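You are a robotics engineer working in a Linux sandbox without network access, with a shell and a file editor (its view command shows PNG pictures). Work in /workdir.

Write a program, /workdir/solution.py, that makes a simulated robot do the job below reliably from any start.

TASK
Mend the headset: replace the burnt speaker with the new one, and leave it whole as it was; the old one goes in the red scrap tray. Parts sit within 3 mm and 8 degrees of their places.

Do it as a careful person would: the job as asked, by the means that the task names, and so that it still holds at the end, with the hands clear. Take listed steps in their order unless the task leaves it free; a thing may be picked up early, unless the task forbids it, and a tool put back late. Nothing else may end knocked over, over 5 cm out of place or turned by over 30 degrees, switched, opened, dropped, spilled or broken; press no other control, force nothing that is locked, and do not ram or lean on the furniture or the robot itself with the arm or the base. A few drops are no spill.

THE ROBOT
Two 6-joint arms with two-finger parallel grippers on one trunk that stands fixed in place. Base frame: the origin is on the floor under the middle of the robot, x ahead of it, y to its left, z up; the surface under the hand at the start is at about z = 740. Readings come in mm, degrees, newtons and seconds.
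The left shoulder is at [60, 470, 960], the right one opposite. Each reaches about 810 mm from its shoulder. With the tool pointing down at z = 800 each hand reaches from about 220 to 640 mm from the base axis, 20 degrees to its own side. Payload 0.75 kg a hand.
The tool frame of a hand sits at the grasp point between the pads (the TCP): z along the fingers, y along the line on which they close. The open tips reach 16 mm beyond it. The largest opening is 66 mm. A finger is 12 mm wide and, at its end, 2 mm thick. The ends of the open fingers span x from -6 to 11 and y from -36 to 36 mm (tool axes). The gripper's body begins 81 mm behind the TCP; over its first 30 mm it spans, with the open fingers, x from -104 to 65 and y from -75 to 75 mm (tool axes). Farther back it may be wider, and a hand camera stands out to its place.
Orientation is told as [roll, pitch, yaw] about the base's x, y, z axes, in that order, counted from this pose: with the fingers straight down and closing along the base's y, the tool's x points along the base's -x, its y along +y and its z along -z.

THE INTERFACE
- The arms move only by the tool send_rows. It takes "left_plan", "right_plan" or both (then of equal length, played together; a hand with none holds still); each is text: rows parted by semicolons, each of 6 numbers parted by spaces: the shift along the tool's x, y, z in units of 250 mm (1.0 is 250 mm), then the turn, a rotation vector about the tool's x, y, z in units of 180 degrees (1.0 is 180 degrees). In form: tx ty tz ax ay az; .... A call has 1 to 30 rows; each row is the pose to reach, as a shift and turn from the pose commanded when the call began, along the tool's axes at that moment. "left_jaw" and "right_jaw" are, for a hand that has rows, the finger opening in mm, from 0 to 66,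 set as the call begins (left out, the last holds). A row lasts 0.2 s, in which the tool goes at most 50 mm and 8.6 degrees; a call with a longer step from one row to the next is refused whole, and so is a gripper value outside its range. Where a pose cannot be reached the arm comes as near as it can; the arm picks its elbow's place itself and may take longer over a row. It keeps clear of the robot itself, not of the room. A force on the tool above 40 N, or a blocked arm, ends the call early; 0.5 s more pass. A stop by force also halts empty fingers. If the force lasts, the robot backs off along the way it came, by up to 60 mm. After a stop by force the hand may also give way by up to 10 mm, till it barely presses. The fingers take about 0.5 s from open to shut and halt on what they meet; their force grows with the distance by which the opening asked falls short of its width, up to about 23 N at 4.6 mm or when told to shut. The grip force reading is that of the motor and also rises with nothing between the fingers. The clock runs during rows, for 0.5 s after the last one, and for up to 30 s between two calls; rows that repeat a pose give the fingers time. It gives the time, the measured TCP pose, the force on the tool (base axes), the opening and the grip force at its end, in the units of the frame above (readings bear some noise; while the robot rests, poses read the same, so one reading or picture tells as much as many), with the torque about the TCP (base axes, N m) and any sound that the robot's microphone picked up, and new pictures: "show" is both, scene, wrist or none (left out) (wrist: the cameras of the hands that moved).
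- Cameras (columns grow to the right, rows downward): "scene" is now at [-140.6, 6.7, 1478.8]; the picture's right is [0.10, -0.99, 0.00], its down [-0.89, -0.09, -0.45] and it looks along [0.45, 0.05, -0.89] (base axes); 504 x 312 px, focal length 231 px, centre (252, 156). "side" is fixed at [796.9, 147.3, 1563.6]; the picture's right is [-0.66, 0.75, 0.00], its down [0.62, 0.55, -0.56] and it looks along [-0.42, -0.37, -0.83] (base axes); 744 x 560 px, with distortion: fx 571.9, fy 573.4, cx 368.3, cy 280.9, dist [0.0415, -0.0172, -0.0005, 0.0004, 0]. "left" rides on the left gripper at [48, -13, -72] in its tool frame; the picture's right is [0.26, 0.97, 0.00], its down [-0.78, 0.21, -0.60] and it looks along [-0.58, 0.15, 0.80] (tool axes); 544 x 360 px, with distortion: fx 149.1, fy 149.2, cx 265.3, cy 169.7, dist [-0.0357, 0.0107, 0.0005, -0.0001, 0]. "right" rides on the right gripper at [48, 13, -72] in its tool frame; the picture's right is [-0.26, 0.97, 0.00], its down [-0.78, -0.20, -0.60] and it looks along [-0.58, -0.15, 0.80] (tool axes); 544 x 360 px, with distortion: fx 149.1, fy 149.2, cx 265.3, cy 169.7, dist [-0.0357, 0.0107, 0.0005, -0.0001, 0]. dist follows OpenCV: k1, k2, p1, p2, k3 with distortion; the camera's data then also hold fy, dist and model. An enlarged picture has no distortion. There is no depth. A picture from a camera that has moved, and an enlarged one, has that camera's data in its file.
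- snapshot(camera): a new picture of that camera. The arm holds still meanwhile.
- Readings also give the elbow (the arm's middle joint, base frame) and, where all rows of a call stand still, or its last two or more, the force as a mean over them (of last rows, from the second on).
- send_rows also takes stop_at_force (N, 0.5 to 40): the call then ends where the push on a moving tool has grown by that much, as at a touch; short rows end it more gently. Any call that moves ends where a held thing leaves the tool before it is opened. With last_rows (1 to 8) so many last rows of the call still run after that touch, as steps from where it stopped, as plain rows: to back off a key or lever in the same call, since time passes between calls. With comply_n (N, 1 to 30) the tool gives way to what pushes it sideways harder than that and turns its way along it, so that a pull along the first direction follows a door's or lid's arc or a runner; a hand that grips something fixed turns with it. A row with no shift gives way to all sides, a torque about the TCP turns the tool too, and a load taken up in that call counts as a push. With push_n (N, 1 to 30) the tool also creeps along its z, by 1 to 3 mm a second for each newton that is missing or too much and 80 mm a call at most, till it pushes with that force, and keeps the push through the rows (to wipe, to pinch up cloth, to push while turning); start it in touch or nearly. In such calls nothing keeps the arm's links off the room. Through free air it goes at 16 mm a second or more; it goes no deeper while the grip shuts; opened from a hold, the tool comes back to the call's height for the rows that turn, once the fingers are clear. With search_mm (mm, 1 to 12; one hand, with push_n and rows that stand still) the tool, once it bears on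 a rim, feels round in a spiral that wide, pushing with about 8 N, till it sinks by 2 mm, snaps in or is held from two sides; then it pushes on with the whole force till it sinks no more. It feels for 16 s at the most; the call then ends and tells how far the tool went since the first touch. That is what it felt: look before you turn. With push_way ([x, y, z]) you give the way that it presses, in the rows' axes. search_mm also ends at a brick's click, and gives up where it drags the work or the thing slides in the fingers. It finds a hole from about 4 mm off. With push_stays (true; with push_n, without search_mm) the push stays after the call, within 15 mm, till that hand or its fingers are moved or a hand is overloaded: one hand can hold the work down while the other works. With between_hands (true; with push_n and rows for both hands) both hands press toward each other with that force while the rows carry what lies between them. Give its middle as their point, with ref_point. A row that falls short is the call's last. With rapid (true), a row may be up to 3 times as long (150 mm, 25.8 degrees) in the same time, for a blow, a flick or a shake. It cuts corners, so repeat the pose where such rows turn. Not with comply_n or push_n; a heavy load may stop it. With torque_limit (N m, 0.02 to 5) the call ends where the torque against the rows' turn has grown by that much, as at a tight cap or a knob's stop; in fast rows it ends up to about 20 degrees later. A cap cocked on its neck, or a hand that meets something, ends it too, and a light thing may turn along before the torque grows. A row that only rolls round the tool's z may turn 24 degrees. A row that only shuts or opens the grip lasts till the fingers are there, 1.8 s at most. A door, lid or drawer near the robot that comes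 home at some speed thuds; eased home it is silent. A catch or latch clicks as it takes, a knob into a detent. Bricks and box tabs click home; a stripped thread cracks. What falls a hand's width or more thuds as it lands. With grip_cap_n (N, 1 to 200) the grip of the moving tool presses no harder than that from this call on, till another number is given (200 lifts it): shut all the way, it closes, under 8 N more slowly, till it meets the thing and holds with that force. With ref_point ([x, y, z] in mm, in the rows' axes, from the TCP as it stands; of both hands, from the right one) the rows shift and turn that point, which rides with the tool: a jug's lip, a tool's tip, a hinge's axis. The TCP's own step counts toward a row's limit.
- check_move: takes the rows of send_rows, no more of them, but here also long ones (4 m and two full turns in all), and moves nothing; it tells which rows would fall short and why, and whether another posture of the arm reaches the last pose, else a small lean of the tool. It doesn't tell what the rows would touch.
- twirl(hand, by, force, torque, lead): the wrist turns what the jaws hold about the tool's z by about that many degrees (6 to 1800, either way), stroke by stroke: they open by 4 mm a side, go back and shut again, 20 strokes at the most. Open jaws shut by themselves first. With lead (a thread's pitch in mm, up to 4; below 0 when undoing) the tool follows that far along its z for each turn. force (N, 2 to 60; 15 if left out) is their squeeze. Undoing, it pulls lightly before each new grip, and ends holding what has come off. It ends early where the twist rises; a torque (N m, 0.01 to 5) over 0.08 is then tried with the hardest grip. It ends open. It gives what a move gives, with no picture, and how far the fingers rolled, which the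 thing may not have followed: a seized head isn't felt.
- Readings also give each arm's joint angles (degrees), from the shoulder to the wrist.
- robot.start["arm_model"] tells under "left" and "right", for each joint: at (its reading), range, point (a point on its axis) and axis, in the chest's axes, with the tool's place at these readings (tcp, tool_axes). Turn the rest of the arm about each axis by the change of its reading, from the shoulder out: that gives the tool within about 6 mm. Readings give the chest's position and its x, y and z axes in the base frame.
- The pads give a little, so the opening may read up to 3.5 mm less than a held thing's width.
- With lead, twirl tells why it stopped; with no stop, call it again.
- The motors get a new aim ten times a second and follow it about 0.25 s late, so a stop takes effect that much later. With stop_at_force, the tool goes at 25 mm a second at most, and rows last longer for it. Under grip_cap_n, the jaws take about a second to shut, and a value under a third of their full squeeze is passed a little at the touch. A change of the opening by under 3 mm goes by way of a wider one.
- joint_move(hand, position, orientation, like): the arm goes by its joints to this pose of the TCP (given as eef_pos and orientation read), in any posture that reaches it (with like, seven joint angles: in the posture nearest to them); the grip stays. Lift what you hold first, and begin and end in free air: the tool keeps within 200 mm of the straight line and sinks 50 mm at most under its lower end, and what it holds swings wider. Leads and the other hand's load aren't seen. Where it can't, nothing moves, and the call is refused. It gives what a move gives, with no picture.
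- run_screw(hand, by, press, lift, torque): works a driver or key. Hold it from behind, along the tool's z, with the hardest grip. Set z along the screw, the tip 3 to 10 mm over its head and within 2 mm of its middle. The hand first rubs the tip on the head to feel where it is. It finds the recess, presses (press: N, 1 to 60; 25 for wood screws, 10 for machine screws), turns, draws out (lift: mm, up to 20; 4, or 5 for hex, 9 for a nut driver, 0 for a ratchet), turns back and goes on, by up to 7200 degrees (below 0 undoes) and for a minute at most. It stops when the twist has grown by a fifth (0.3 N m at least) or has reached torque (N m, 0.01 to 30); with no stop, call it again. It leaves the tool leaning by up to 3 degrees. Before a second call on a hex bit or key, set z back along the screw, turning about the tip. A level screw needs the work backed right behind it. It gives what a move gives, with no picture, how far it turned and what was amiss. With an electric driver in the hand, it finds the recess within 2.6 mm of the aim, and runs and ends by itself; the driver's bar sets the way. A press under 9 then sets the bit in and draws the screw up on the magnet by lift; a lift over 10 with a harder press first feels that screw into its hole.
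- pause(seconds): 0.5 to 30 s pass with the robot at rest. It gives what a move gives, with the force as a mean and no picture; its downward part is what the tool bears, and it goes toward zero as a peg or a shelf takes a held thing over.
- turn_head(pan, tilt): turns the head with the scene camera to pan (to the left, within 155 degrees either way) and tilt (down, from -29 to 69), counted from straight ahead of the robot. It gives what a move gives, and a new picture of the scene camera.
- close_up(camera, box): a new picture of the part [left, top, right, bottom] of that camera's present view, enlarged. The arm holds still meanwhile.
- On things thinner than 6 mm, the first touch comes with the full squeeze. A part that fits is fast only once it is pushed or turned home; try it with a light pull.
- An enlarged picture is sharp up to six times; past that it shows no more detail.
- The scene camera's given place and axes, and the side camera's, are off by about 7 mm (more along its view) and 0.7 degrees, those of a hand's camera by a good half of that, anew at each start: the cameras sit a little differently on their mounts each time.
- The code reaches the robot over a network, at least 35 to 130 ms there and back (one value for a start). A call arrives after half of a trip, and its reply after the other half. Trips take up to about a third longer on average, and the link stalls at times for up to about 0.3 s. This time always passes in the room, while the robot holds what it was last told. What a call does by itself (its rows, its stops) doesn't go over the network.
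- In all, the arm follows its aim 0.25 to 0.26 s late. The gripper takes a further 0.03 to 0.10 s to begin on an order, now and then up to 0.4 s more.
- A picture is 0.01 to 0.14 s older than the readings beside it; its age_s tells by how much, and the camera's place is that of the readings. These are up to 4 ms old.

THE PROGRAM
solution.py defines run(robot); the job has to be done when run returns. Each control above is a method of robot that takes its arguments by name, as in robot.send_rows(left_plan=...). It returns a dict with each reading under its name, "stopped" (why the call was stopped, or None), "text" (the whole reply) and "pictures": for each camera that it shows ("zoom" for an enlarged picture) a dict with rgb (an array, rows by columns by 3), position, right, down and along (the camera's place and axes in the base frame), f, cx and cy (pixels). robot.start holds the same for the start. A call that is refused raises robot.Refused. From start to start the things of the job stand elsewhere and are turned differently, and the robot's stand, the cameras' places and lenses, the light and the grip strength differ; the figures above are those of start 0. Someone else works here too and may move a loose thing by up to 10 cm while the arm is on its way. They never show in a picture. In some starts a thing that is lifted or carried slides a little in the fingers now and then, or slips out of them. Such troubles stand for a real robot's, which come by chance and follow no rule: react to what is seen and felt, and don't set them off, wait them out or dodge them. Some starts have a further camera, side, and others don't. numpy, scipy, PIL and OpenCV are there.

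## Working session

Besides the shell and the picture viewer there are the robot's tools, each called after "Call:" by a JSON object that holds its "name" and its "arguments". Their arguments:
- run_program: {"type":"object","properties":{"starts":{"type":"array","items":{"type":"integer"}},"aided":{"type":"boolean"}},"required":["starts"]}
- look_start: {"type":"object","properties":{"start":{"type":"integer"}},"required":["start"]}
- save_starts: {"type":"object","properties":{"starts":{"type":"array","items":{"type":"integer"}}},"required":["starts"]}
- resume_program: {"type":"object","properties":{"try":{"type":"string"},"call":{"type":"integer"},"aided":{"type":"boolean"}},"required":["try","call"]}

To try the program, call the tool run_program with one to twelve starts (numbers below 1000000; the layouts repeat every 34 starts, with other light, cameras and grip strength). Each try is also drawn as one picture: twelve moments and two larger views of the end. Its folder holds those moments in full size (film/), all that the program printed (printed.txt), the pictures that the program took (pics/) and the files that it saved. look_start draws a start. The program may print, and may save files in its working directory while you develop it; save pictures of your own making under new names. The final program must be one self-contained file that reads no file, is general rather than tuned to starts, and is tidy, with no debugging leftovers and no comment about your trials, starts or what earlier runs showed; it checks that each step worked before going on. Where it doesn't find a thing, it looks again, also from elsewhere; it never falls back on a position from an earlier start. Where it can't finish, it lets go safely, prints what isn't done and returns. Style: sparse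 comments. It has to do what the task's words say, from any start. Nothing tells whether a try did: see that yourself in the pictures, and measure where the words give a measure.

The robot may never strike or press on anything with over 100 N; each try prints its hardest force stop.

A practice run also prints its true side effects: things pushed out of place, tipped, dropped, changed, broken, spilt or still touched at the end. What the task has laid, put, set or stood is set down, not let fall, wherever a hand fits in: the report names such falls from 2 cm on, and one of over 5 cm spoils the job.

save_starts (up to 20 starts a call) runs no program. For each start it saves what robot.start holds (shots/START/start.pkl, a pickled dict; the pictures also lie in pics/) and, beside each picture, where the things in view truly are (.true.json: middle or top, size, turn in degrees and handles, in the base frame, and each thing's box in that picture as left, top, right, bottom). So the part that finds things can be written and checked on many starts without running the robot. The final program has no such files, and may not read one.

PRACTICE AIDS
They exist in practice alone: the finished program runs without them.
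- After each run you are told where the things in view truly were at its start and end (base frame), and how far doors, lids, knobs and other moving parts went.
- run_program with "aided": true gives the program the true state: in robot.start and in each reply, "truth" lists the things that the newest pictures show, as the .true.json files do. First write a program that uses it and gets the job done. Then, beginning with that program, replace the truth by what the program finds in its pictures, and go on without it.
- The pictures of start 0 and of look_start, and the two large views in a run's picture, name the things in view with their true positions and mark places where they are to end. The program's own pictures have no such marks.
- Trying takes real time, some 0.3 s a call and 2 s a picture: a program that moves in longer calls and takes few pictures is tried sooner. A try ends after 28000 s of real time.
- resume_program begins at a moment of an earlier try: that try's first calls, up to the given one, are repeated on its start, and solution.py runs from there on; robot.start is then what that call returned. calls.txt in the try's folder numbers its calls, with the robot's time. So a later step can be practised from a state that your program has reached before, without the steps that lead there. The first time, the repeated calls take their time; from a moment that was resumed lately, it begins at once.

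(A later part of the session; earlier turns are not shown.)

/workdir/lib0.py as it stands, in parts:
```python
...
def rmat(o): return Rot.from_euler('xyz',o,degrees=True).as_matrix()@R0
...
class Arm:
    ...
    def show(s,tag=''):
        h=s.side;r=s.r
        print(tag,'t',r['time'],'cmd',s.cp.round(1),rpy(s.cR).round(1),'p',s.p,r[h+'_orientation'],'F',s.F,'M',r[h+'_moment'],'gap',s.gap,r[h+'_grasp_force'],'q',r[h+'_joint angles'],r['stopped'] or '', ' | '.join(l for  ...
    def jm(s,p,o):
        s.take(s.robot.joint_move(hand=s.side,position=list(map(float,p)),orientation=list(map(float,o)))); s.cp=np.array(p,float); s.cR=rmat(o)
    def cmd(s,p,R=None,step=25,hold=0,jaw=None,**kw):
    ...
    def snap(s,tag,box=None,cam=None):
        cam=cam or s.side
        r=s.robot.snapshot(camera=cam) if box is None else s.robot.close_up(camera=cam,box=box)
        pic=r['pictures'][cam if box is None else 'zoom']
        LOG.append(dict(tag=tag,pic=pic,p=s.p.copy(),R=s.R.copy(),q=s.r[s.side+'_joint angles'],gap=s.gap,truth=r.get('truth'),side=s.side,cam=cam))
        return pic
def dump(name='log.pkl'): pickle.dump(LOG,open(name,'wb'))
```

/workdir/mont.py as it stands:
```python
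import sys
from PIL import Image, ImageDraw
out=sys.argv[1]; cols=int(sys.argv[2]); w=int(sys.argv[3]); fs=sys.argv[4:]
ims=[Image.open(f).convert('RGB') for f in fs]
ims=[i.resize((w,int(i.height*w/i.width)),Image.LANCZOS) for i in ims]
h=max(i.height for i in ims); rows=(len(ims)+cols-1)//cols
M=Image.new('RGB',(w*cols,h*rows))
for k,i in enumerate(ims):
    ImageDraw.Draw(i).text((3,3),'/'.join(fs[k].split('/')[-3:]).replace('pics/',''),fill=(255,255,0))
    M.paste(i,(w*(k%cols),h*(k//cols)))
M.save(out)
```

```bash
cd /workdir/runs/006_start2/pics; python3 /workdir/mont.py /workdir/pics/m1.png 3 544 003_left.png 005_left.png 007_left.png 010_left.png 012_left.png 014_left.png 019_left.png 021_left.png 059_zoom.png; cd /workdir; python3 -c "
import pickle
L=pickle.load(open('runs/006_start2/log.pkl','rb'))
S={}
for l in L:
    for t in l['truth']: S[t['name'],str(t.get('centre'))]=t
for t in S.values(): print(t)
"; cat runs/006_start2/calls.txt | head -24
```

```text
{'name': 'new speaker', 'centre': [324.0, -85.0, 758.0], 'size': [40.0, 40.0, 14.0], 'yaw': -99.0, 'tilt': 0, 'foot_top_z': [751.0, 765.0]}
{'name': 'red dust screen', 'centre': [423.0, 20.0, 777.0], 'size': [55.0, 55.0, 7.0], 'yaw': -90.0, 'tilt': 0, 'foot_top_z': [773.0, 781.0]}
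{'name': 'black ear pad', 'centre': [423.0, 20.0, 780.0], 'size': [88.0, 88.0, 26.0], 'yaw': -90.0, 'tilt': 0, 'foot_top_z': [767.0, 793.0]}
{'name': 'scrap', 'top': [312.0, -232.0, 755.0], 'size': [79.0, 79.0], 'yaw': -158.0}
{'name': 'blue project board', 'centre': [452.0, 2.0, 765.0], 'size': [600.0, 290.0, 51.0], 'yaw': -90.0, 'tilt': 0, 'foot_top_z': [740.0, 791.0]}
{'name': 'black headset', 'centre': [482.0, -49.0, 772.0], 'size': [222.0, 207.0, 42.0], 'yaw': -90.0, 'tilt': 0, 'foot_top_z': [751.0, 793.0]}
{'name': 'red scrap tray', 'centre': [312.0, -232.0, 760.0], 'size': [85.0, 85.0, 18.0], 'yaw': -158.0, 'tilt': 0, 'foot_top_z': [751.0, 769.0]}
{'name': 'headset leaflet', 'centre': [782.0, -58.0, 873.0], 'size': [420.0, 193.0, 265.0], 'yaw': -85.0, 'tilt': 0, 'foot_top_z': [740.0, 1005.0]}
{'name': 'green t-shirt', 'centre': [619.0, -472.0, 773.0], 'corners': [[520.0, -463.0, 781.0], [656.0, -578.0, 751.0], [741.0, -515.0, 754.0], [615.0, -354.0, 759.0]], 'top_z': 829.0}
{'name': 'yellow basket', 'centre': [632.0, -466.0, 770.0], 'size': [295.0, 240.0, 60.0], 'yaw': -90.0, 'tilt': 0, 'foot_top_z': [740.0, 800.0]}
{'name': 'blue speaker plate', 'centre': [423.0, 20.0, 773.0], 'size': [78.0, 78.0, 12.0], 'yaw': -90.0, 'tilt': 0, 'foot_top_z': [767.0, 779.0]}
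{'name': 'blue t-shirt', 'centre': [619.0, 464.0, 773.0], 'corners': [[520.0, 473.0, 781.0], [656.0, 358.0, 751.0], [741.0, 421.0, 754.0], [615.0, 582.0, 759.0]], 'top_z': 829.0}
{'name': 'cream basket', 'centre': [632.0, 470.0, 770.0], 'size': [295.0, 240.0, 60.0], 'yaw': -90.0, 'tilt': 0, 'foot_top_z': [740.0, 800.0]}
{'name': 'white pin', 'centre': [446.0, -3.0, 769.0], 'size': [9.0, 9.0, 19.0], 'yaw': -90.0, 'tilt': 0, 'foot_top_z': [760.0, 779.0]}
{'name': 'white pin', 'centre': [446.0, 43.0, 769.0], 'size': [9.0, 9.0, 19.0], 'yaw': -90.0, 'tilt': 0, 'foot_top_z': [760.0, 779.0]}
1 1.5 s joint_move
2 2.9 s joint_move
3 2.9 s snapshot
4 3.9 s joint_move
5 4.0 s snapshot
6 4.9 s joint_move
7 4.9 s snapshot
8 6.2 s joint_move
9 6.3 s snapshot
10 7.6 s joint_move
11 7.6 s snapshot
12 10.1 s joint_move
13 10.2 s snapshot
14 11.5 s joint_move
15 11.5 s snapshot
16 13.5 s joint_move
17 13.5 s snapshot
18 14.8 s joint_move
19 14.8 s snapshot
20 16.2 s joint_move
21 16.9 s send_rows
22 17.6 s send_rows
23 18.4 s send_rows
24 19.1 s send_rows
```

View /workdir/pics/m1.png

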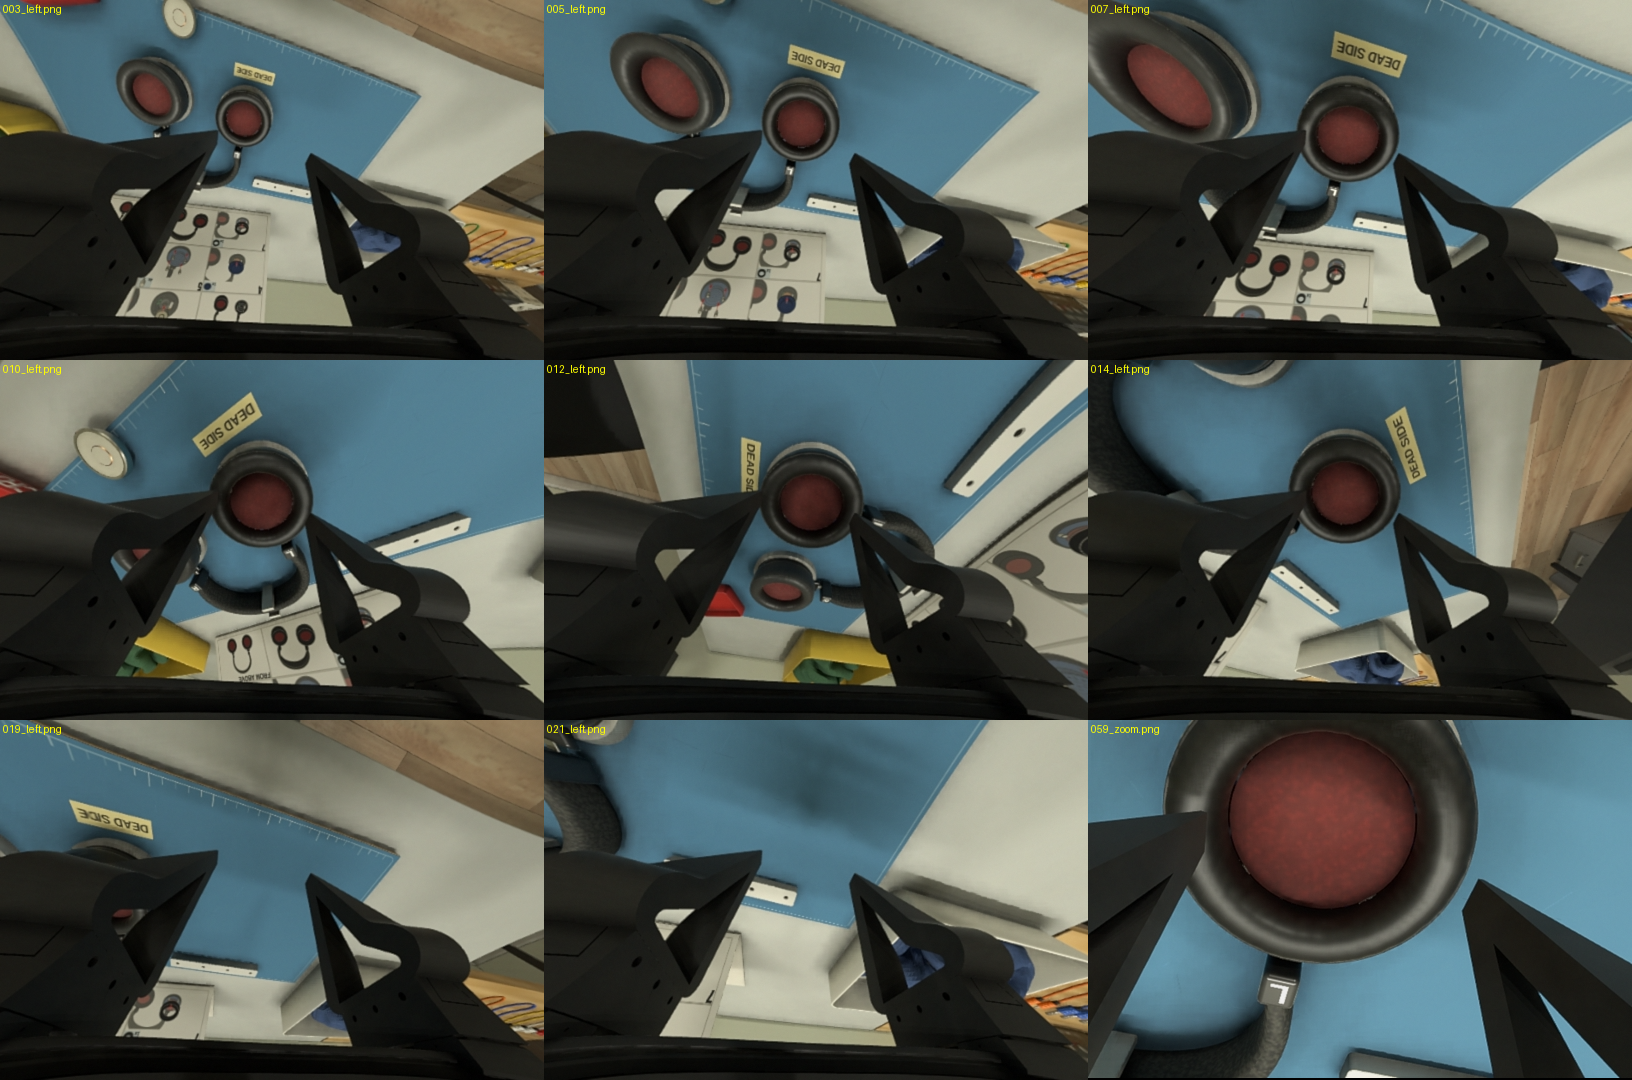

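```bash
cd /workdir
cat > kin.py <<'E'
import numpy as np
from scipy.spatial.transform import Rotation as Rot
J6=[0,1,3,4,5,6]
def rotm(v):
    import cv2
    return cv2.Rodrigues(np.asarray(v,float))[0]
class Kin:
    def __init__(s,start,side):
        m=start['arm_model'][side]
        s.at=np.array(m['at'])[J6]; s.pt=np.array(m['point'])[J6]+start['chest position']; s.ax=np.array(m['axis'])[J6]
        s.ax/=np.linalg.norm(s.ax,axis=1)[:,None]
        s.tcp=np.array(m['tcp'])+start['chest position']
        u,_,v=np.linalg.svd(np.array(m['tool_axes']).T); s.R=u@v
    def fk(s,q,jac=False):
        R=np.eye(3); t=np.zeros(3); ax=[]; pt=[]
        for a,p,d in zip(s.ax,s.pt,np.radians(q-s.at)):
            ax.append(R@a); pt.append(R@p+t)
            M=rotm(a*d); t=t+R@(p-M@p); R=R@M
        p=R@s.tcp+t; R=R@s.R
        if not jac: return p,R
        J=np.array([np.r_[np.cross(a,p-c)*np.pi/180,a] for a,c in zip(ax,pt)]).T
        return p,R,J
    def ik(s,p,R,q):
        q=np.array(q,float)
        for i in range(30):
            p0,R0,J=s.fk(q,True)
            e=np.r_[p-p0,Rot.from_matrix(R@R0.T).as_rotvec(degrees=True)]
            d=np.linalg.solve(J.T@J+1e-4*np.eye(6),J.T@e)
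            q+=d*min(1,20/(abs(d).max()+1e-9))
            if abs(d).max()<1e-4: break
        return q
E
cat > an1.py <<'E'
import re,pickle,sys
from kin import *
from lib0 import rmat,rpy
np.set_printoptions(precision=2,suppress=True,linewidth=200)
st=pickle.load(open('shots/2/start.pkl','rb')); K=Kin(st,'left')
for l in open('runs/006_start2/printed.txt'):
    if ' cmd ' not in l: continue
    a=[np.array(x.replace(',',' ').split(),float) for x in re.findall(r'\[([^\]]*)\]',l)]
    q=a[6][J6]; qc=K.ik(a[0],rmat(a[1]),q); qm=K.ik(a[2],rmat(a[3]),q)
    print(qc, qm-qc, qm-q, a[4])
E
python3 an1.py
```

```text
[51.66 43.14 44.65  0.04 92.24 51.61] [-0.15  0.08  1.54  0.11 -0.64 -0.36] [ 0.    0.02 -0.11  0.05  0.01 -0.05] [-3.5  4.  -1.6]
[51.1  54.33 36.98  0.04 88.73 51.05] [ 0.2   0.06  1.58  0.09 -0.16 -0.01] [ 0.   -0.02 -0.04  0.02 -0.03  0.04] [-3.6  5.4 -0.6]
[51.1  56.11 43.12  0.04 80.81 51.04] [ 0.18  0.29  0.18  0.06  0.09 -0.03] [-0.02  0.1  -0.29 -0.    0.19  0.02] [ 0.  -0.8  1.4]
[51.11 56.11 43.12  0.01 80.83  6.06] [ 0.11  0.57  0.58 -0.07 -0.03  0.42] [ 0.02 -0.02  0.09  0.03 -0.11 -0.02] [-3.7  5.8  0. ]
[ 51.12  56.09  43.16  -0.02  80.8  -38.93] [0.09 0.66 0.44 0.01 0.32 0.09] [ 0.   -0.05 -0.    0.09  0.01 -0.03] [-3.7  5.4  0.3]
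[51.09 56.08 43.17  0.05 80.75 96.04] [ 0.09  0.93  0.55 -0.09 -0.36 -0.29] [-0.01  0.02 -0.08 -0.04  0.08  0.05] [ 2.5 -3.5  0.3]
[ 51.1   56.05  43.24   0.03  80.69 141.04] [ 0.06  1.02  0.17 -0.04  0.45 -0.12] [-0.05  0.07 -0.2  -0.01  0.14 -0.08] [-4.1  5.6  0.5]
[47.8  26.38 98.75  0.04 54.91 47.73] [ 0.18  1.96 -0.28 -0.03  0.45  0.38] [-0.01  0.04 -0.03  0.01 -0.04  0.01] [ 2.8 -3.3 -0.7]
[31.53 40.74 72.57  0.03 66.74 31.47] [-0.1   0.12  1.28 -0.06 -0.54  0.33] [ 0.04 -0.03  0.04 -0.03 -0.01 -0.  ] [-4.1  1.9  0.6]
[51.1  56.11 43.12  0.04 80.81 51.04] [ 0.35  0.31  1.23 -0.04 -0.54 -0.15] [ 0.05  0.01  0.05 -0.   -0.03 -0.  ] [-5.2  5.8 -1.2]
[50.98 56.44 42.47  0.04 81.12 50.93] [ 0.26  0.26  1.25 -0.04 -0.51  0.06] [ 0.04  0.1  -0.18  0.    0.12  0.09] [-4.   5.5 -0.3]
[50.87 56.78 41.8   0.04 81.45 50.81] [ 0.21  0.16  1.38 -0.04 -0.54  0.12] [-0.02  0.04 -0.01 -0.    0.01  0.03] [-4.8  5.5  0.5]
[50.75 57.13 41.12  0.04 81.78 50.7 ] [ 0.29  0.14  1.41 -0.04 -0.55  0.29] [ 0.05 -0.02  0.13  0.   -0.17  0.09] [-4.1  6.   0.1]
[50.64 57.49 40.42  0.04 82.13 50.59] [ 0.23  0.1   1.48 -0.04 -0.59  0.34] [-0.03 -0.01 -0.1  -0.   -0.06  0.02] [-4.4  4.9 -1. ]
[50.53 57.86 39.7   0.04 82.48 50.47] [ 0.31  0.14  1.41 -0.04 -0.55  0.41] [ 0.04 -0.   -0.09 -0.    0.03 -0.02] [-4.4  4.9 -0.4]
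[50.64 57.49 40.42  0.04 82.13 50.59] [ 0.19  0.53  0.65 -0.04 -0.18  0.29] [ 0.03  0.02 -0.03 -0.    0.05 -0.03] [-2.4  1.6  0.1]
[50.75 57.13 41.12  0.04 81.78 50.7 ] [ 0.07  0.99 -0.18 -0.02  0.33  0.17] [ 0.03  0.12 -0.26  0.01  0.21 -0.03] [ 0.6 -1.2  0.9]
[50.87 56.78 41.8   0.04 81.45 50.81] [-0.03  1.25 -0.19 -0.07  0.29  0.08] [ 0.04  0.04 -0.08 -0.04  0.04 -0.01] [ 3.1 -3.7 -0.2]
[50.98 56.44 42.47  0.04 81.12 50.93] [-0.11  1.66 -0.35 -0.04  0.33 -0.01] [-0.03  0.1  -0.18 -0.    0.05  0.01] [ 3.5 -2.7 -0.1]
[51.1  56.11 43.12  0.04 80.81 51.04] [-0.15  1.91 -0.08 -0.07  0.17 -0.05] [-0.05  0.02 -0.06 -0.04 -0.03 -0.01] [ 4.6 -5.2 -1.2]
[51.01 55.7  43.91  0.04 80.42 50.95] [-0.03  2.3   0.19 -0.01  0.07  0.04] [-0.02  0.11 -0.2   0.02  0.09 -0.01] [ 5.  -7.  -0.7]
[50.91 55.31 44.68  0.04 80.05 50.86] [ 0.09  2.58 -0.34 -0.09  0.25  0.18] [ 0.   -0.01 -0.06 -0.05  0.    0.04] [ 5.6 -7.7 -0.7]
[50.82 54.92 45.43  0.04 79.68 50.76] [ 0.16  2.19  0.36 -0.03 -0.13  0.24] [-0.03  0.02 -0.11  0.01 -0.05 -0.  ] [ 4.1 -6.1 -0.6]
[50.72 54.55 46.17  0.04 79.32 50.67] [ 0.21  2.03  0.53 -0.09 -0.06  0.3 ] [ 0.03  0.08 -0.1  -0.06  0.06  0.07] [ 5.6 -6.2 -2. ]
[50.63 54.18 46.89  0.04 78.97 50.57] [ 0.29  2.35  0.02 -0.09  0.12  0.38] [ 0.02  0.03 -0.09 -0.06  0.09  0.06] [ 4.6 -5.5 -1.1]
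[50.72 54.55 46.17  0.04 79.32 50.67] [ 0.17  1.88  0.9  -0.03 -0.36  0.25] [-0.    0.03 -0.04  0.01 -0.04  0.02] [ 1.  -1.4 -0.6]
[50.82 54.92 45.43  0.04 79.68 50.76] [ 0.06  1.5   1.46 -0.05 -0.69  0.15] [-0.02  0.03 -0.   -0.01 -0.11  0.01] [-1.3  1.7 -1.3]
[50.91 55.31 44.68  0.04 80.05 50.86] [-0.03  1.14  1.41 -0.01 -0.63  0.06] [-0.02  0.05 -0.01  0.03  0.02  0.01] [-1.9  2.9 -1.3]
[51.01 55.7  43.91  0.04 80.42 50.95] [-0.11  0.77  1.27 -0.06 -0.54 -0.01] [-0.01  0.07 -0.12 -0.02  0.08  0.04] [-2.1  3.5 -1.9]
[51.1  56.11 43.12  0.04 80.81 51.04] [-0.22  0.53  0.85 -0.04 -0.38 -0.12] [-0.02  0.04 -0.12 -0.    0.02  0.03] [-3.4  5.6  0. ]
[51.1  56.02 43.    0.04 81.02 51.04] [-0.18  0.67  0.6  -0.1  -0.19 -0.07] [ 0.02  0.09 -0.11 -0.06  0.13  0.07] [-4.1  4.8 -0.6]
[51.1  55.94 42.87  0.04 81.23 51.04] [-0.13  0.74  0.73 -0.1  -0.39 -0.02] [ 0.07  0.08 -0.1  -0.06  0.03  0.02] [-1.2  0.9  0.8]
[51.1  55.86 42.74  0.04 81.44 51.05] [-0.13  0.87  0.76 -0.08 -0.4  -0.02] [-0.03  0.13 -0.21 -0.05  0.04  0.02] [-2.2  3.5 -0.5]
[51.1  55.78 42.6   0.04 81.65 51.05] [-0.12  0.97  0.84 -0.08 -0.59 -0.01] [-0.02  0.15 -0.26 -0.05  0.06  0.03] [-0.1  1.1 -0.4]
[51.1  55.7  42.47  0.04 81.87 51.05] [-0.13  1.02  0.72 -0.05 -0.25 -0.03] [-0.03  0.12 -0.21 -0.02  0.12  0.01] [-2.4  3.5  0.4]
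[51.1  55.78 42.6   0.04 81.65 51.05] [-0.13  0.99  0.48 -0.05  0.03 -0.03] [-0.03  0.17 -0.31 -0.02  0.18  0.01] [ 0.5  0.2 -0.4]
[51.1  55.86 42.74  0.04 81.44 51.05] [-0.13  0.91  0.35 -0.05  0.24 -0.03] [-0.03  0.17 -0.21 -0.02  0.18  0.01] [-1.2  1.7  0. ]
[51.1  55.94 42.87  0.04 81.23 51.04] [-0.14  0.77  0.35 -0.01  0.16 -0.05] [-0.04  0.11 -0.08  0.03  0.09 -0.  ] [-0.6  1.5  0.8]
[51.1  56.02 43.    0.04 81.02 51.04] [-0.11  0.67  0.27 -0.1   0.14  0.  ] [-0.01 -0.01 -0.03 -0.06  0.05  0.05] [0.2 1.  0.6]
[51.1  56.11 43.12  0.04 80.81 51.04] [-0.14  0.59  0.15 -0.05  0.12 -0.03] [-0.04 -0.   -0.03 -0.01  0.02  0.01] [-0.6  0.4  1.8]
```

```bash
cd /workdir; cat > cam.py <<'E'
import numpy as np, cv2, json
from PIL import Image
def load(path):
    d=json.load(open(path[:-4]+'.json')); d['rgb']=np.array(Image.open(path).convert('RGB')); return d
class Cam:
    def __init__(s,pic):
        s.rgb=pic['rgb']; s.p=np.array(pic['position'],float)
        u,_,v=np.linalg.svd(np.array([pic['right'],pic['down'],pic['along']],float).T); s.R=u@v
        s.K=np.array([[pic['f'],0,pic['cx']],[0,pic.get('fy',pic['f']),pic['cy']],[0,0,1.]]); s.d=np.array(pic.get('dist',[0,0,0,0,0]),float)
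    def proj(s,P):
        c=(np.asarray(P,float)-s.p)@s.R
        x=c[...,0]/c[...,2]; y=c[...,1]/c[...,2]; r=x*x+y*y; k1,k2,p1,p2,k3=s.d
        g=1+r*(k1+r*(k2+r*k3))
        u=x*g+2*p1*x*y+p2*(r+2*x*x); v=y*g+p1*(r+2*y*y)+2*p2*x*y
        return np.stack([u*s.K[0,0]+s.K[0,2],v*s.K[1,1]+s.K[1,2]],-1)
    def ray(s,uv):
        n=cv2.undistortPoints(np.array(uv,float).reshape(-1,1,2),s.K,s.d).reshape(-1,2)
        return np.c_[n,np.ones(len(n))]@s.R.T
    def back(s,uv,z):
        r=s.ray(uv); return s.p+r*((z-s.p[2])/r[:,2])[:,None]
    def ortho(s,x0,x1,y0,y1,z,k):
        X,Y=np.meshgrid(np.arange(x1,x0,-1/k),np.arange(y1,y0,-1/k),indexing='ij')
        uv=s.proj(np.stack([X,Y,np.full_like(X,z)],-1)).astype(np.float32)
        return cv2.remap(s.rgb,uv[...,0],uv[...,1],cv2.INTER_CUBIC)
def grid(im,x0,x1,y0,y1,k,st=50):
    im=im.copy()
    for x in range(int(np.ceil(x0/st))*st,int(x1),st):
        r=int((x1-x)*k); im[r,::3]=(255,0,255); cv2.putText(im,str(x),(2,r-2),0,.4,(255,0,255))
    for y in range(int(np.ceil(y0/st))*st,int(y1),st):
        c=min(int((y1-y)*k),im.shape[1]-1); im[::3,c]=(255,0,255); cv2.putText(im,str(y),(c+2,12),0,.4,(255,0,255))
    return im
E
python3 -c "
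from cam import *
c=Cam(load('runs/004_start1/pics/005_side.png')); c.p-=[373,-30,0]
Image.fromarray(grid(c.ortho(-150,220,-350,320,751,2.2),-150,220,-350,320,2.2)).save('pics/o.png')"
```

```text
Traceback (most recent call last):
  File "<string>", line 4, in <module>
    Image.fromarray(grid(c.ortho(-150,220,-350,320,751,2.2),-150,220,-350,320,2.2)).save('pics/o.png')
                    ~~~~^^^^^^^^^^^^^^^^^^^^^^^^^^^^^^^^^^^^^^^^^^^^^^^^^^^^^^^^^^
  File "/workdir/cam.py", line 28, in grid
    r=int((x1-x)*k); im[r,::3]=(255,0,255); cv2.putText(im,str(x),(2,r-2),0,.4,(255,0,255))
                     ~~^^^^^^^
IndexError: index 814 is out of bounds for axis 0 with size 814
```

View /workdir/pics/o.png

```text
The path /workdir/pics/o.png does not exist. Please provide a valid path.
```

```bash
cd /workdir; sed -i 's/r=int((x1-x)\*k);/r=min(int((x1-x)*k),im.shape[0]-1);/' cam.py; python3 -c "
from cam import *
c=Cam(load('runs/004_start1/pics/005_side.png')); c.p-=[373,-30,0]
Image.fromarray(grid(c.ortho(-150,220,-350,320,751,2.2),-150,220,-350,320,2.2)).save('pics/o.png')"
```

```text
(no output)
```

View /workdir/pics/o.png

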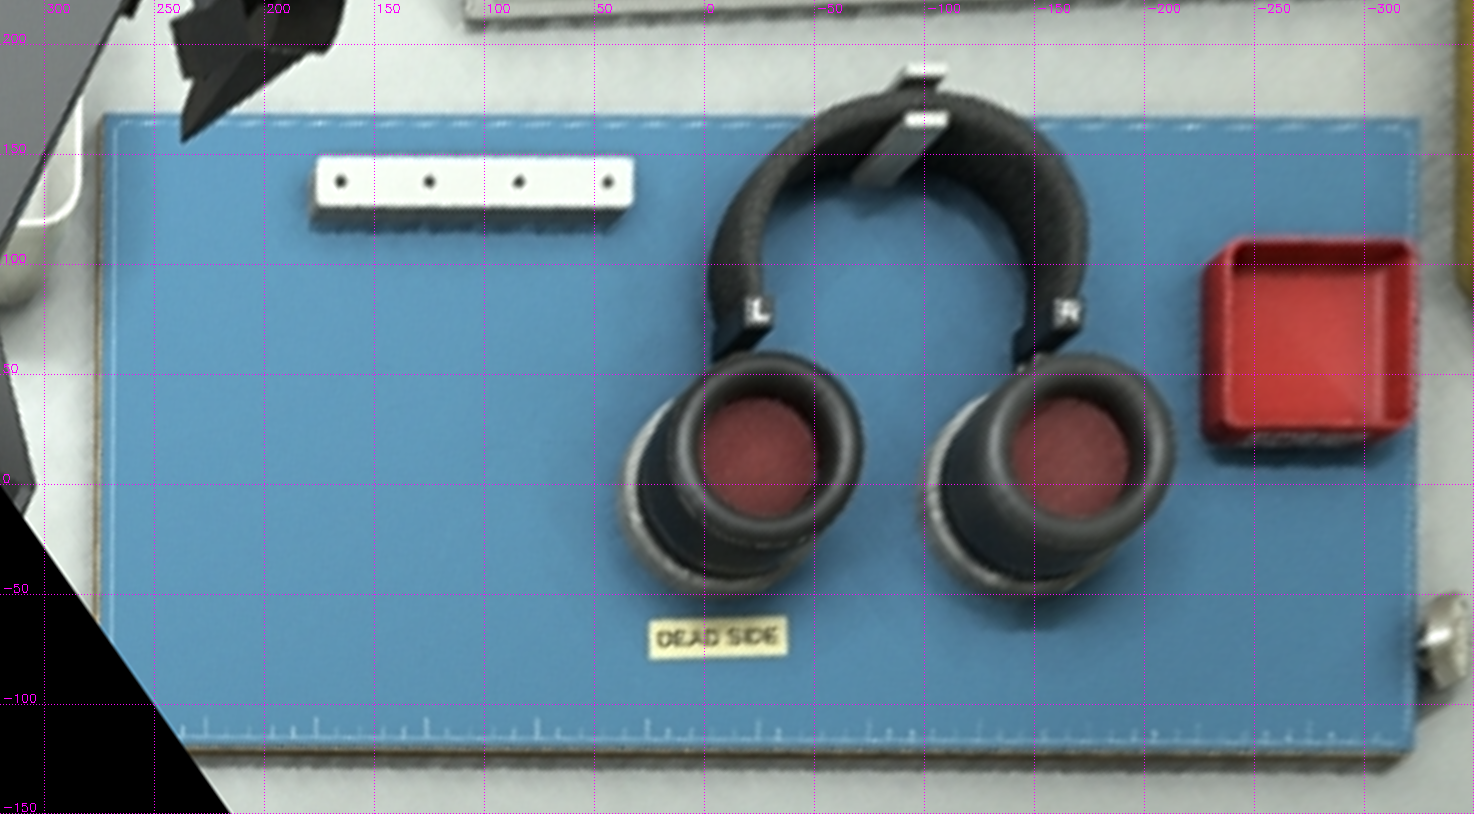

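```bash
cd /workdir; cat > solution.py <<'E'
import sys,os; sys.path.insert(0,'/workdir')
from lib0 import *
def run(robot):
    L=Arm(robot,'left'); R=Arm(robot,'right')
    R.jm([300,-400,1050],[0,0,0])
    L.jm([400,170,880],[0,0,-40])
    for g in (66,45,25,10,0):
        L.cmd(L.cp,jaw=g,hold=4); L.show(); L.snap('f%d'%g); L.snap('fz%d'%g,[190,95,340,195])
    L.cmd(L.cp,jaw=20,hold=4)
    for p,o in [([520,150,850],[0,0,-40]),([500,130,830],[0,0,-90]),([480,150,830],[0,0,30]),([400,20,850],[0,0,-50]),([350,20,830],[0,0,-50]),([400,60,900],[0,0,-130]),([400,60,900],[0,0,60])]:
        L.jm(p,o); L.show('jm'); L.snap('a'); L.snap('az',[130,20,400,200])
    L.jm([380,20,900],[0,0,0])
    R.jm([380,-90,900],[50,0,0]); R.show()
    R.snap('r')
    dump()
E
```

```text
(no output)
```

Call:
{"name": "run_program", "arguments": {"starts": [2]}}

```text
start 2: the program ran to its end; ended at 31 s after 42 calls; force stops 0; side effects: none; picture: runs/007_start2/film.png
truly, at the start (base frame, mm): new speaker middle [324.0, -85.0, 758.0], turned -99.0 degrees; red dust screen middle [423.0, 20.0, 777.0], turned -90.0 degrees; black ear pad middle [423.0, 20.0, 780.0], turned -90.0 degrees; scrap top [312.0, -232.0, 755.0], turned -158.0 degrees; red scrap tray middle [312.0, -232.0, 760.0], turned -158.0 degrees; black headset middle [482.0, -49.0, 772.0], turned -90.0 degrees; blue project board middle [452.0, 2.0, 765.0], turned -90.0 degrees
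truly, at the end (base frame, mm): new speaker middle [324.0, -85.0, 758.0], turned -99.0 degrees; blue speaker plate middle [423.0, 20.0, 773.0], turned -90.0 degrees; red dust screen middle [423.0, 20.0, 777.0], turned -90.0 degrees; black ear pad middle [423.0, 20.0, 780.0], turned -90.0 degrees; scrap top [312.0, -232.0, 755.0], turned -158.0 degrees; black headset middle [482.0, -49.0, 772.0], turned -90.0 degrees; blue project board middle [452.0, 2.0, 765.0], turned -90.0 degrees; red scrap tray middle [312.0, -232.0, 760.0], turned -158.0 degrees; headset leaflet middle [782.0, -58.0, 873.0], turned -85.0 degrees
170.0]
 t 6.3 cmd [400. 170. 880.] [  0.   0. -40.] p [398.8 171.5 876.2] [0.1, 0.5, -40.0] F [-1.2  0.7  1. ] M [-0.01, -0.02, 0.01] gap 44.8 0.0 q [41.4, 25.5, 0.0, 90.1, -0.1, 65.0, 1.4]  left joints allow a turn about the tool's z of: [170.0, -170.0]
 t 8.1 cmd [400. 170. 880.] [  0.   0. -40.] p [398.5 171.3 875.9] [0.0, 0.6, -40.0] F [-1.2 -0.2  0.7] M [0.04, -0.01, -0.01] gap 24.8 0.0 q [41.4, 25.5, 0.0, 90.1, 0.0, 65.0, 1.4]  left joints allow a turn about the tool's z of: [170.0, -170.0]
 t 9.8 cmd [400. 170. 880.] [  0.   0. -40.] p [398.5 171.9 875.3] [0.1, 0.7, -40.0] F [-1.   1.1  0.1] M [-0.06, -0.05, 0.0] gap 10.1 0.0 q [41.4, 25.6, 0.0, 90.1, -0.1, 65.1, 1.4]  left joints allow a turn about the tool's z of: [170.0, -170.0]
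 t 11.7 cmd [400. 170. 880.] [  0.   0. -40.] p [398.2 171.8 875.1] [0.0, 0.7, -40.1] F [ 0.1  0.5 -0.3] M [-0.05, -0.07, 0.01] gap 0.0 23.8 q [41.4, 25.6, 0.0, 90.1, 0.0, 65.1, 1.3]  left joints allow a turn about the tool's z of: [170.0, -170.0]
jm t 15.0 cmd [520. 150. 850.] [  0.   0. -40.] p [516.6 152.8 841.7] [-0.2, 1.2, -39.9] F [-4.5  2.7  0. ] M [-0.04, -0.04, 0.02] gap 20.2 0.1 q [34.8, 49.8, 0.0, 53.0, 0.1, 78.4, -5.2]  
jm t 16.4 cmd [500. 130. 830.] [  0.   0. -90.] p [498.3 132.9 823. ] [-0.8, 0.7, -89.7] F [-2.5  2.6  0.1] M [-0.08, -0.05, -0.01] gap 20.2 0.2 q [37.6, 50.2, 0.0, 56.0, -0.1, 74.9, -52.1]  
jm t 18.8 cmd [480. 150. 830.] [ 0.  0. 30.] p [474.9 151.8 809.9] [2.1, 0.8, 29.3] F [ 3.7 -2.4 -2.1] M [-0.04, -0.1, -0.02] gap 20.2 0.1 q [37.5, 45.4, 0.0, 67.9, -0.1, 69.0, 66.8]  
jm t 20.4 cmd [400.  20. 850.] [  0.   0. -50.] p [397.   22.7 841.5] [0.1, 1.3, -50.0] F [-4.   4.7  0.2] M [-0.05, -0.07, 0.0] gap 20.2 0.1 q [53.0, 51.1, 0.0, 50.6, 0.0, 79.7, 3.0]  
jm t 21.6 cmd [350.  20. 830.] [  0.   0. -50.] p [345.9  24.3 809.7] [0.3, 2.6, -50.3] F [ 4.3 -4.8 -1.3] M [0.08, 0.05, -0.01] gap 20.2 0.0 q [57.3, 47.1, 0.0, 64.8, 0.0, 70.8, 6.9]  
jm t 23.6 cmd [400.  60. 900.] [   0.    0. -130.] p [396.5  64.1 876.4] [-2.5, 0.6, -129.8] F [-0.2 -0.4 -1.4] M [-0.1, -0.05, -0.02] gap 20.2 0.0 q [50.4, 41.7, 0.0, 61.5, -0.2, 79.4, -79.4]  
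jm t 26.8 cmd [400.  60. 900.] [ 0.  0. 60.] p [397.3  62.6 880.2] [2.1, -0.8, 59.8] F [ 1.7 -2.2 -1.6] M [-0.08, -0.02, -0.02] gap 20.2 0.0 q [50.4, 41.6, 0.0, 61.0, 0.0, 79.7, 110.2]  
 t 30.5 cmd [380. -90. 900.] [50.  0.  0.] p [375.7 -94.  892.9] [49.2, 1.1, 0.3] F [-1.6 -1.4  0.6] M [0.02, 0.04, 0.07] gap 66.2 0.0 q [35.2, 20.9, 0.0, 109.8, 70.7, 41.8, -17.6]
```

```bash
cd /workdir; cat > showlog.py <<'E'
import pickle,sys,numpy as np
from PIL import Image, ImageDraw
L=pickle.load(open(sys.argv[1]+'/log.pkl','rb')); cols=int(sys.argv[2]); w=int(sys.argv[3])
idx=[int(a) for a in sys.argv[4:]] or range(len(L))
h=int(w*360/544); rows=(len(idx)+cols-1)//cols
M=Image.new('RGB',(w*cols,h*rows))
for k,i in enumerate(idx):
    im=Image.fromarray(L[i]['pic']['rgb']).resize((w,h),Image.LANCZOS); ImageDraw.Draw(im).text((3,3),f"{i} {L[i]['tag']}",fill=(255,255,0))
    M.paste(im,(w*(k%cols),h*(k//cols)))
M.save('/workdir/pics/m1.png'); print(len(L))
E
python3 showlog.py runs/007_start2 3 544 1 3 5 7 9 10 12 18 24
```

```text
25
```

View /workdir/pics/m1.png

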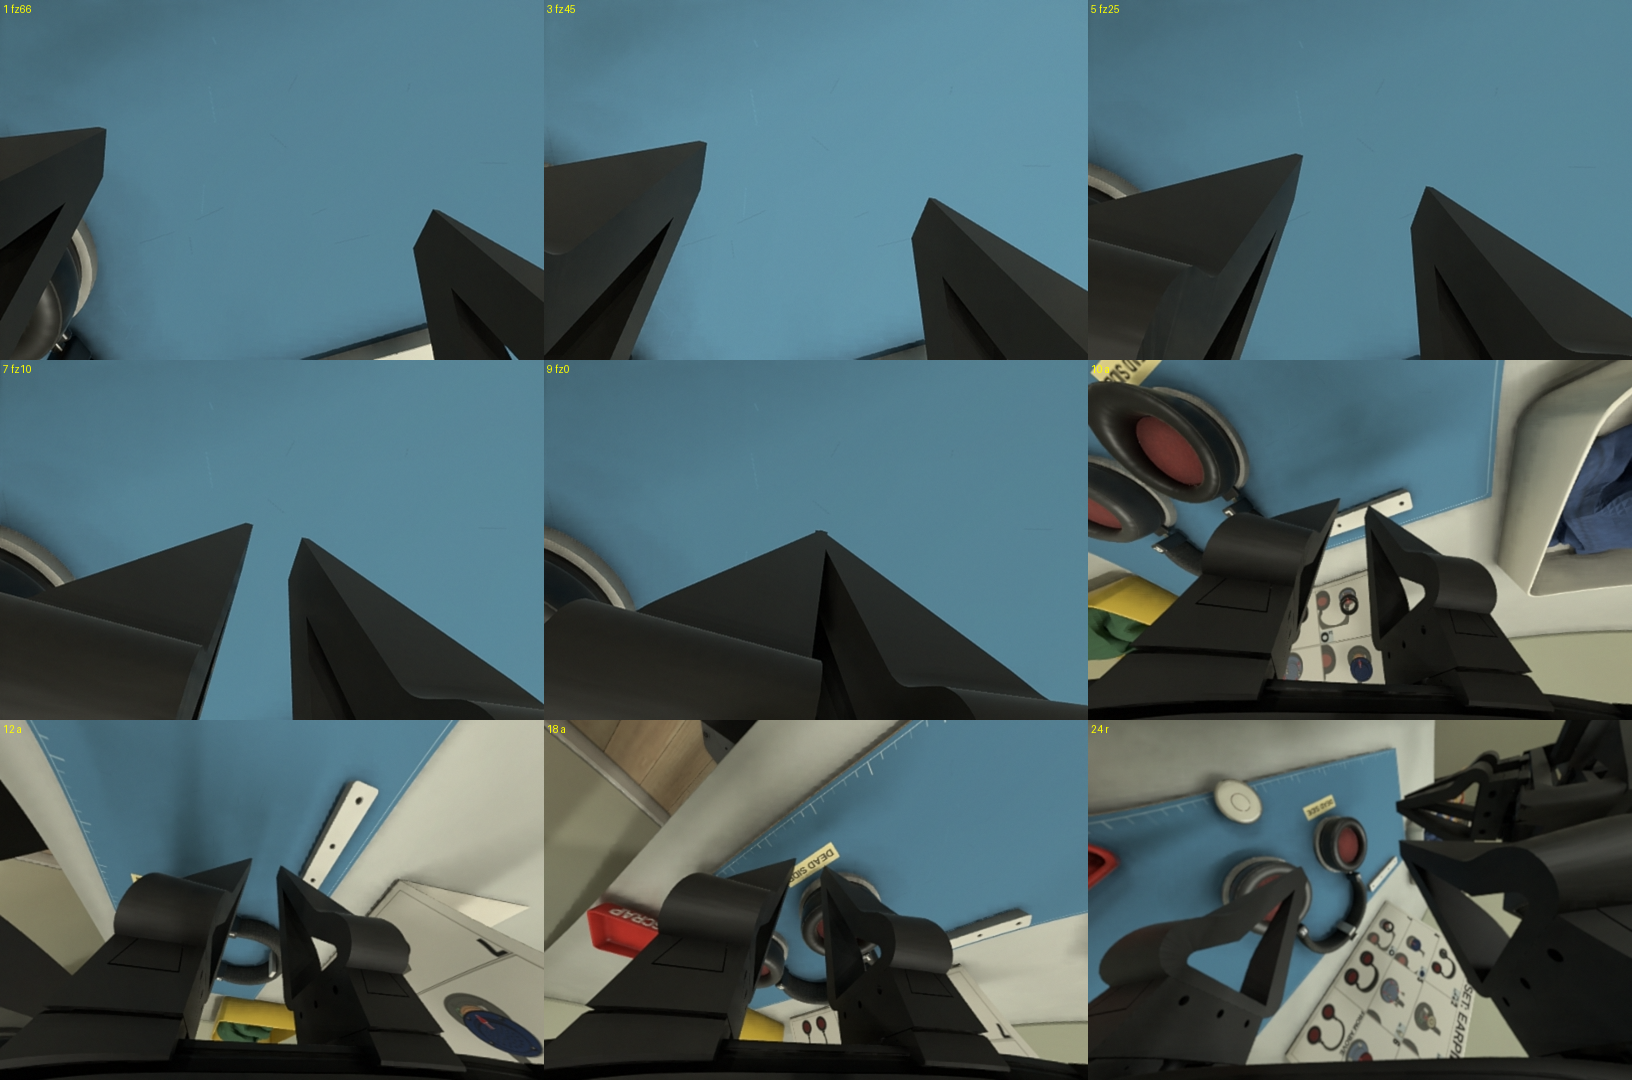

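```bash
cd /workdir; cat > an2.py <<'E'
import pickle
from cam import *
from scipy.optimize import least_squares
np.set_printoptions(precision=3,suppress=True,linewidth=200)
L=pickle.load(open('runs/007_start2/log.pkl','rb'))
def toolcam(l):
    c=Cam(l['pic']); c.p=l['R'].T@(c.p-l['p']); c.R=l['R'].T@c.R; return c
for i in (0,1,3,10,12,24): c=toolcam(L[i]); print(c.p,c.R.T.ravel(),c.K.ravel()[[0,4,2,5]],L[i]['gap'])
obs={'lA':(-1,{1:(106,129),3:(163,143),5:(215,156),7:(253,165)}),'lB':(-1,{1:(103,177),3:(156,189),5:(207,197)}),'rA':(1,{1:(433,209),3:(385,198),5:(338,186),7:(302,177)}),'rB':(1,{1:(413,249),3:(367,238),5:(322,228),7:(289,219)})}
for n,(sg,o) in obs.items():
    f=lambda x: np.concatenate([toolcam(L[i]).proj(x+[0,sg*L[i]['gap']/2,0])-uv for i,uv in o.items()])
    r=least_squares(f,[0,0,16.]); print(n,r.x,r.fun)
E
python3 an2.py
```

```text
[ 48.394 -12.48  -73.148] [ 0.256  0.967 -0.001 -0.776  0.205 -0.596 -0.576  0.153  0.803] [149.1 149.2 265.3 169.7] 65.9
[ 48.394 -12.48  -73.148] [ 0.256  0.967 -0.001 -0.776  0.205 -0.596 -0.576  0.153  0.803] [527.  527.  273.  268.1] 65.9
[ 48.061 -12.12  -73.005] [ 0.257  0.967 -0.001 -0.776  0.205 -0.597 -0.576  0.154  0.802] [527.  527.  273.  268.1] 44.8
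[ 48.409 -12.329 -73.06 ] [ 0.256  0.967 -0.    -0.775  0.205 -0.597 -0.578  0.153  0.802] [149.1 149.2 265.3 169.7] 20.2
[ 48.459 -12.472 -73.046] [ 0.257  0.967 -0.001 -0.775  0.205 -0.597 -0.577  0.154  0.802] [149.1 149.2 265.3 169.7] 20.2
[ 49.245  12.359 -72.556] [-0.255  0.967  0.    -0.776 -0.205 -0.597 -0.577 -0.153  0.802] [149.1 149.2 265.3 169.7] 66.2
lA [ 4.506  0.625 19.426] [ 0.494  1.423 -1.091 -0.687 -0.03  -0.797  0.639  0.031]
lB [-4.789  0.837 18.82 ] [ 0.249 -0.353  0.029 -1.598 -0.284  1.986]
rA [ 3.668  0.633 20.885] [ 0.497  1.011 -0.625 -1.089 -0.554 -0.492  0.684  0.581]
rB [-6.603  0.771 21.169] [ 0.361  0.181 -0.451 -0.525  0.012 -0.766  0.083  1.099]
```

```bash
cd /workdir; cat > an3.py <<'E'
import pickle,sys
from cam import *
from lib0 import rmat
np.set_printoptions(precision=2,suppress=True,linewidth=200)
ims=[]
for s in range(34):
    d=pickle.load(open(f'shots/{s}/start.pkl','rb'))
    o=[]
    for h in ('left','right'):
        c=Cam(d['pictures'][h]); R=rmat(d[h+'_orientation']); o+=[R.T@(c.p-d[h+'_eef_pos']),(R.T@c.R)[:,2]]
    if s<12: print(s,*o,c.K.ravel()[[0,4,2,5]],c.d,c.rgb.shape,d['pictures']['scene']['f'],d['pictures']['scene']['rgb'].shape,d['pictures']['scene']['position'],d['pictures']['scene'].get('dist'))
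    ims.append(cv2.resize(d['pictures']['right']['rgb'],(326,216),interpolation=cv2.INTER_AREA))
ims.append(ims[0]*0)
Image.fromarray(np.vstack([np.hstack(ims[i*5:i*5+5]) for i in range(7)])).save('pics/m1.png')
E
python3 an3.py
```

```text
0 [ 48.17 -12.43 -72.96] [-0.58  0.16  0.8 ] [ 48.32  11.99 -72.36] [-0.58 -0.15  0.8 ] [149.1 149.2 265.3 169.7] [-0.04  0.01  0.   -0.    0.  ] (360, 544, 3) 231.4 (312, 504, 3) [-140.6    6.7 1478.8] None
1 [ 48.32 -12.22 -73.  ] [-0.58  0.15  0.8 ] [ 49.06  12.68 -72.3 ] [-0.58 -0.15  0.8 ] [149.1 149.2 265.3 169.7] [-0.04  0.01  0.   -0.    0.  ] (360, 544, 3) 254.0 (312, 504, 3) [-133.6   -7.3 1485.5] None
2 [ 48.12 -12.27 -72.96] [-0.58  0.15  0.8 ] [ 48.88  12.46 -72.36] [-0.58 -0.15  0.8 ] [149.1 149.2 265.3 169.7] [-0.04  0.01  0.   -0.    0.  ] (360, 544, 3) 188.9 (312, 504, 3) [-129.3  -27.9 1496.2] None
3 [ 47.87 -12.03 -73.16] [-0.58  0.15  0.8 ] [ 49.01  11.89 -72.34] [-0.58 -0.15  0.8 ] [149.1 149.2 265.3 169.7] [-0.04  0.01  0.   -0.    0.  ] (360, 544, 3) 226.7 (312, 504, 3) [-145.2    8.9 1475.3] None
4 [ 48.19 -13.38 -72.95] [-0.58  0.15  0.8 ] [ 48.24  13.41 -72.46] [-0.58 -0.15  0.8 ] [149.1 149.2 265.3 169.7] [-0.04  0.01  0.   -0.    0.  ] (360, 544, 3) 244.9 (312, 504, 3) [-135.3    9.3 1484.1] None
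5 [ 47.69 -13.05 -72.78] [-0.58  0.15  0.8 ] [ 48.99  12.99 -72.63] [-0.58 -0.15  0.8 ] [149.1 149.2 265.3 169.7] [-0.04  0.01  0.   -0.    0.  ] (360, 544, 3) 200.3 (312, 504, 3) [-139.5  -21.8 1482.7] None
6 [ 47.79 -12.98 -72.85] [-0.58  0.15  0.8 ] [ 48.97  13.04 -72.44] [-0.58 -0.15  0.8 ] [149.1 149.2 265.3 169.7] [-0.04  0.01  0.   -0.    0.  ] (360, 544, 3) 251.2 (312, 504, 3) [-138.8  -37.9 1490.4] None
7 [ 48.46 -12.95 -72.75] [-0.58  0.15  0.8 ] [ 47.67  13.   -72.59] [-0.58 -0.15  0.8 ] [149.1 149.2 265.3 169.7] [-0.04  0.01  0.   -0.    0.  ] (360, 544, 3) 204.2 (312, 504, 3) [-121.7   10.  1501.4] None
8 [ 48.74 -12.6  -73.47] [-0.58  0.15  0.8 ] [ 47.66  12.06 -72.34] [-0.58 -0.15  0.8 ] [149.1 149.2 265.3 169.7] [-0.04  0.01  0.   -0.    0.  ] (360, 544, 3) 256.3 (312, 504, 3) [-121.9   -6.8 1500.5] None
9 [ 48.28 -13.39 -71.95] [-0.58  0.15  0.8 ] [ 47.66  13.12 -72.2 ] [-0.58 -0.15  0.8 ] [149.1 149.2 265.3 169.7] [-0.04  0.01  0.   -0.    0.  ] (360, 544, 3) 204.0 (312, 504, 3) [-134.2  -13.2 1485.8] None
10 [ 48.09 -12.65 -72.87] [-0.58  0.15  0.8 ] [ 48.39  12.19 -72.23] [-0.58 -0.15  0.8 ] [149.1 149.2 265.3 169.7] [-0.04  0.01  0.   -0.    0.  ] (360, 544, 3) 258.0 (312, 504, 3) [-132.9  -35.9 1495.9] None
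11 [ 48.06 -12.15 -73.04] [-0.58  0.15  0.8 ] [ 48.81  12.51 -72.01] [-0.58 -0.15  0.8 ] [149.1 149.2 265.3 169.7] [-0.04  0.01  0.   -0.    0.  ] (360, 544, 3) 192.8 (312, 504, 3) [-131.   -16.6 1490.1] None
```

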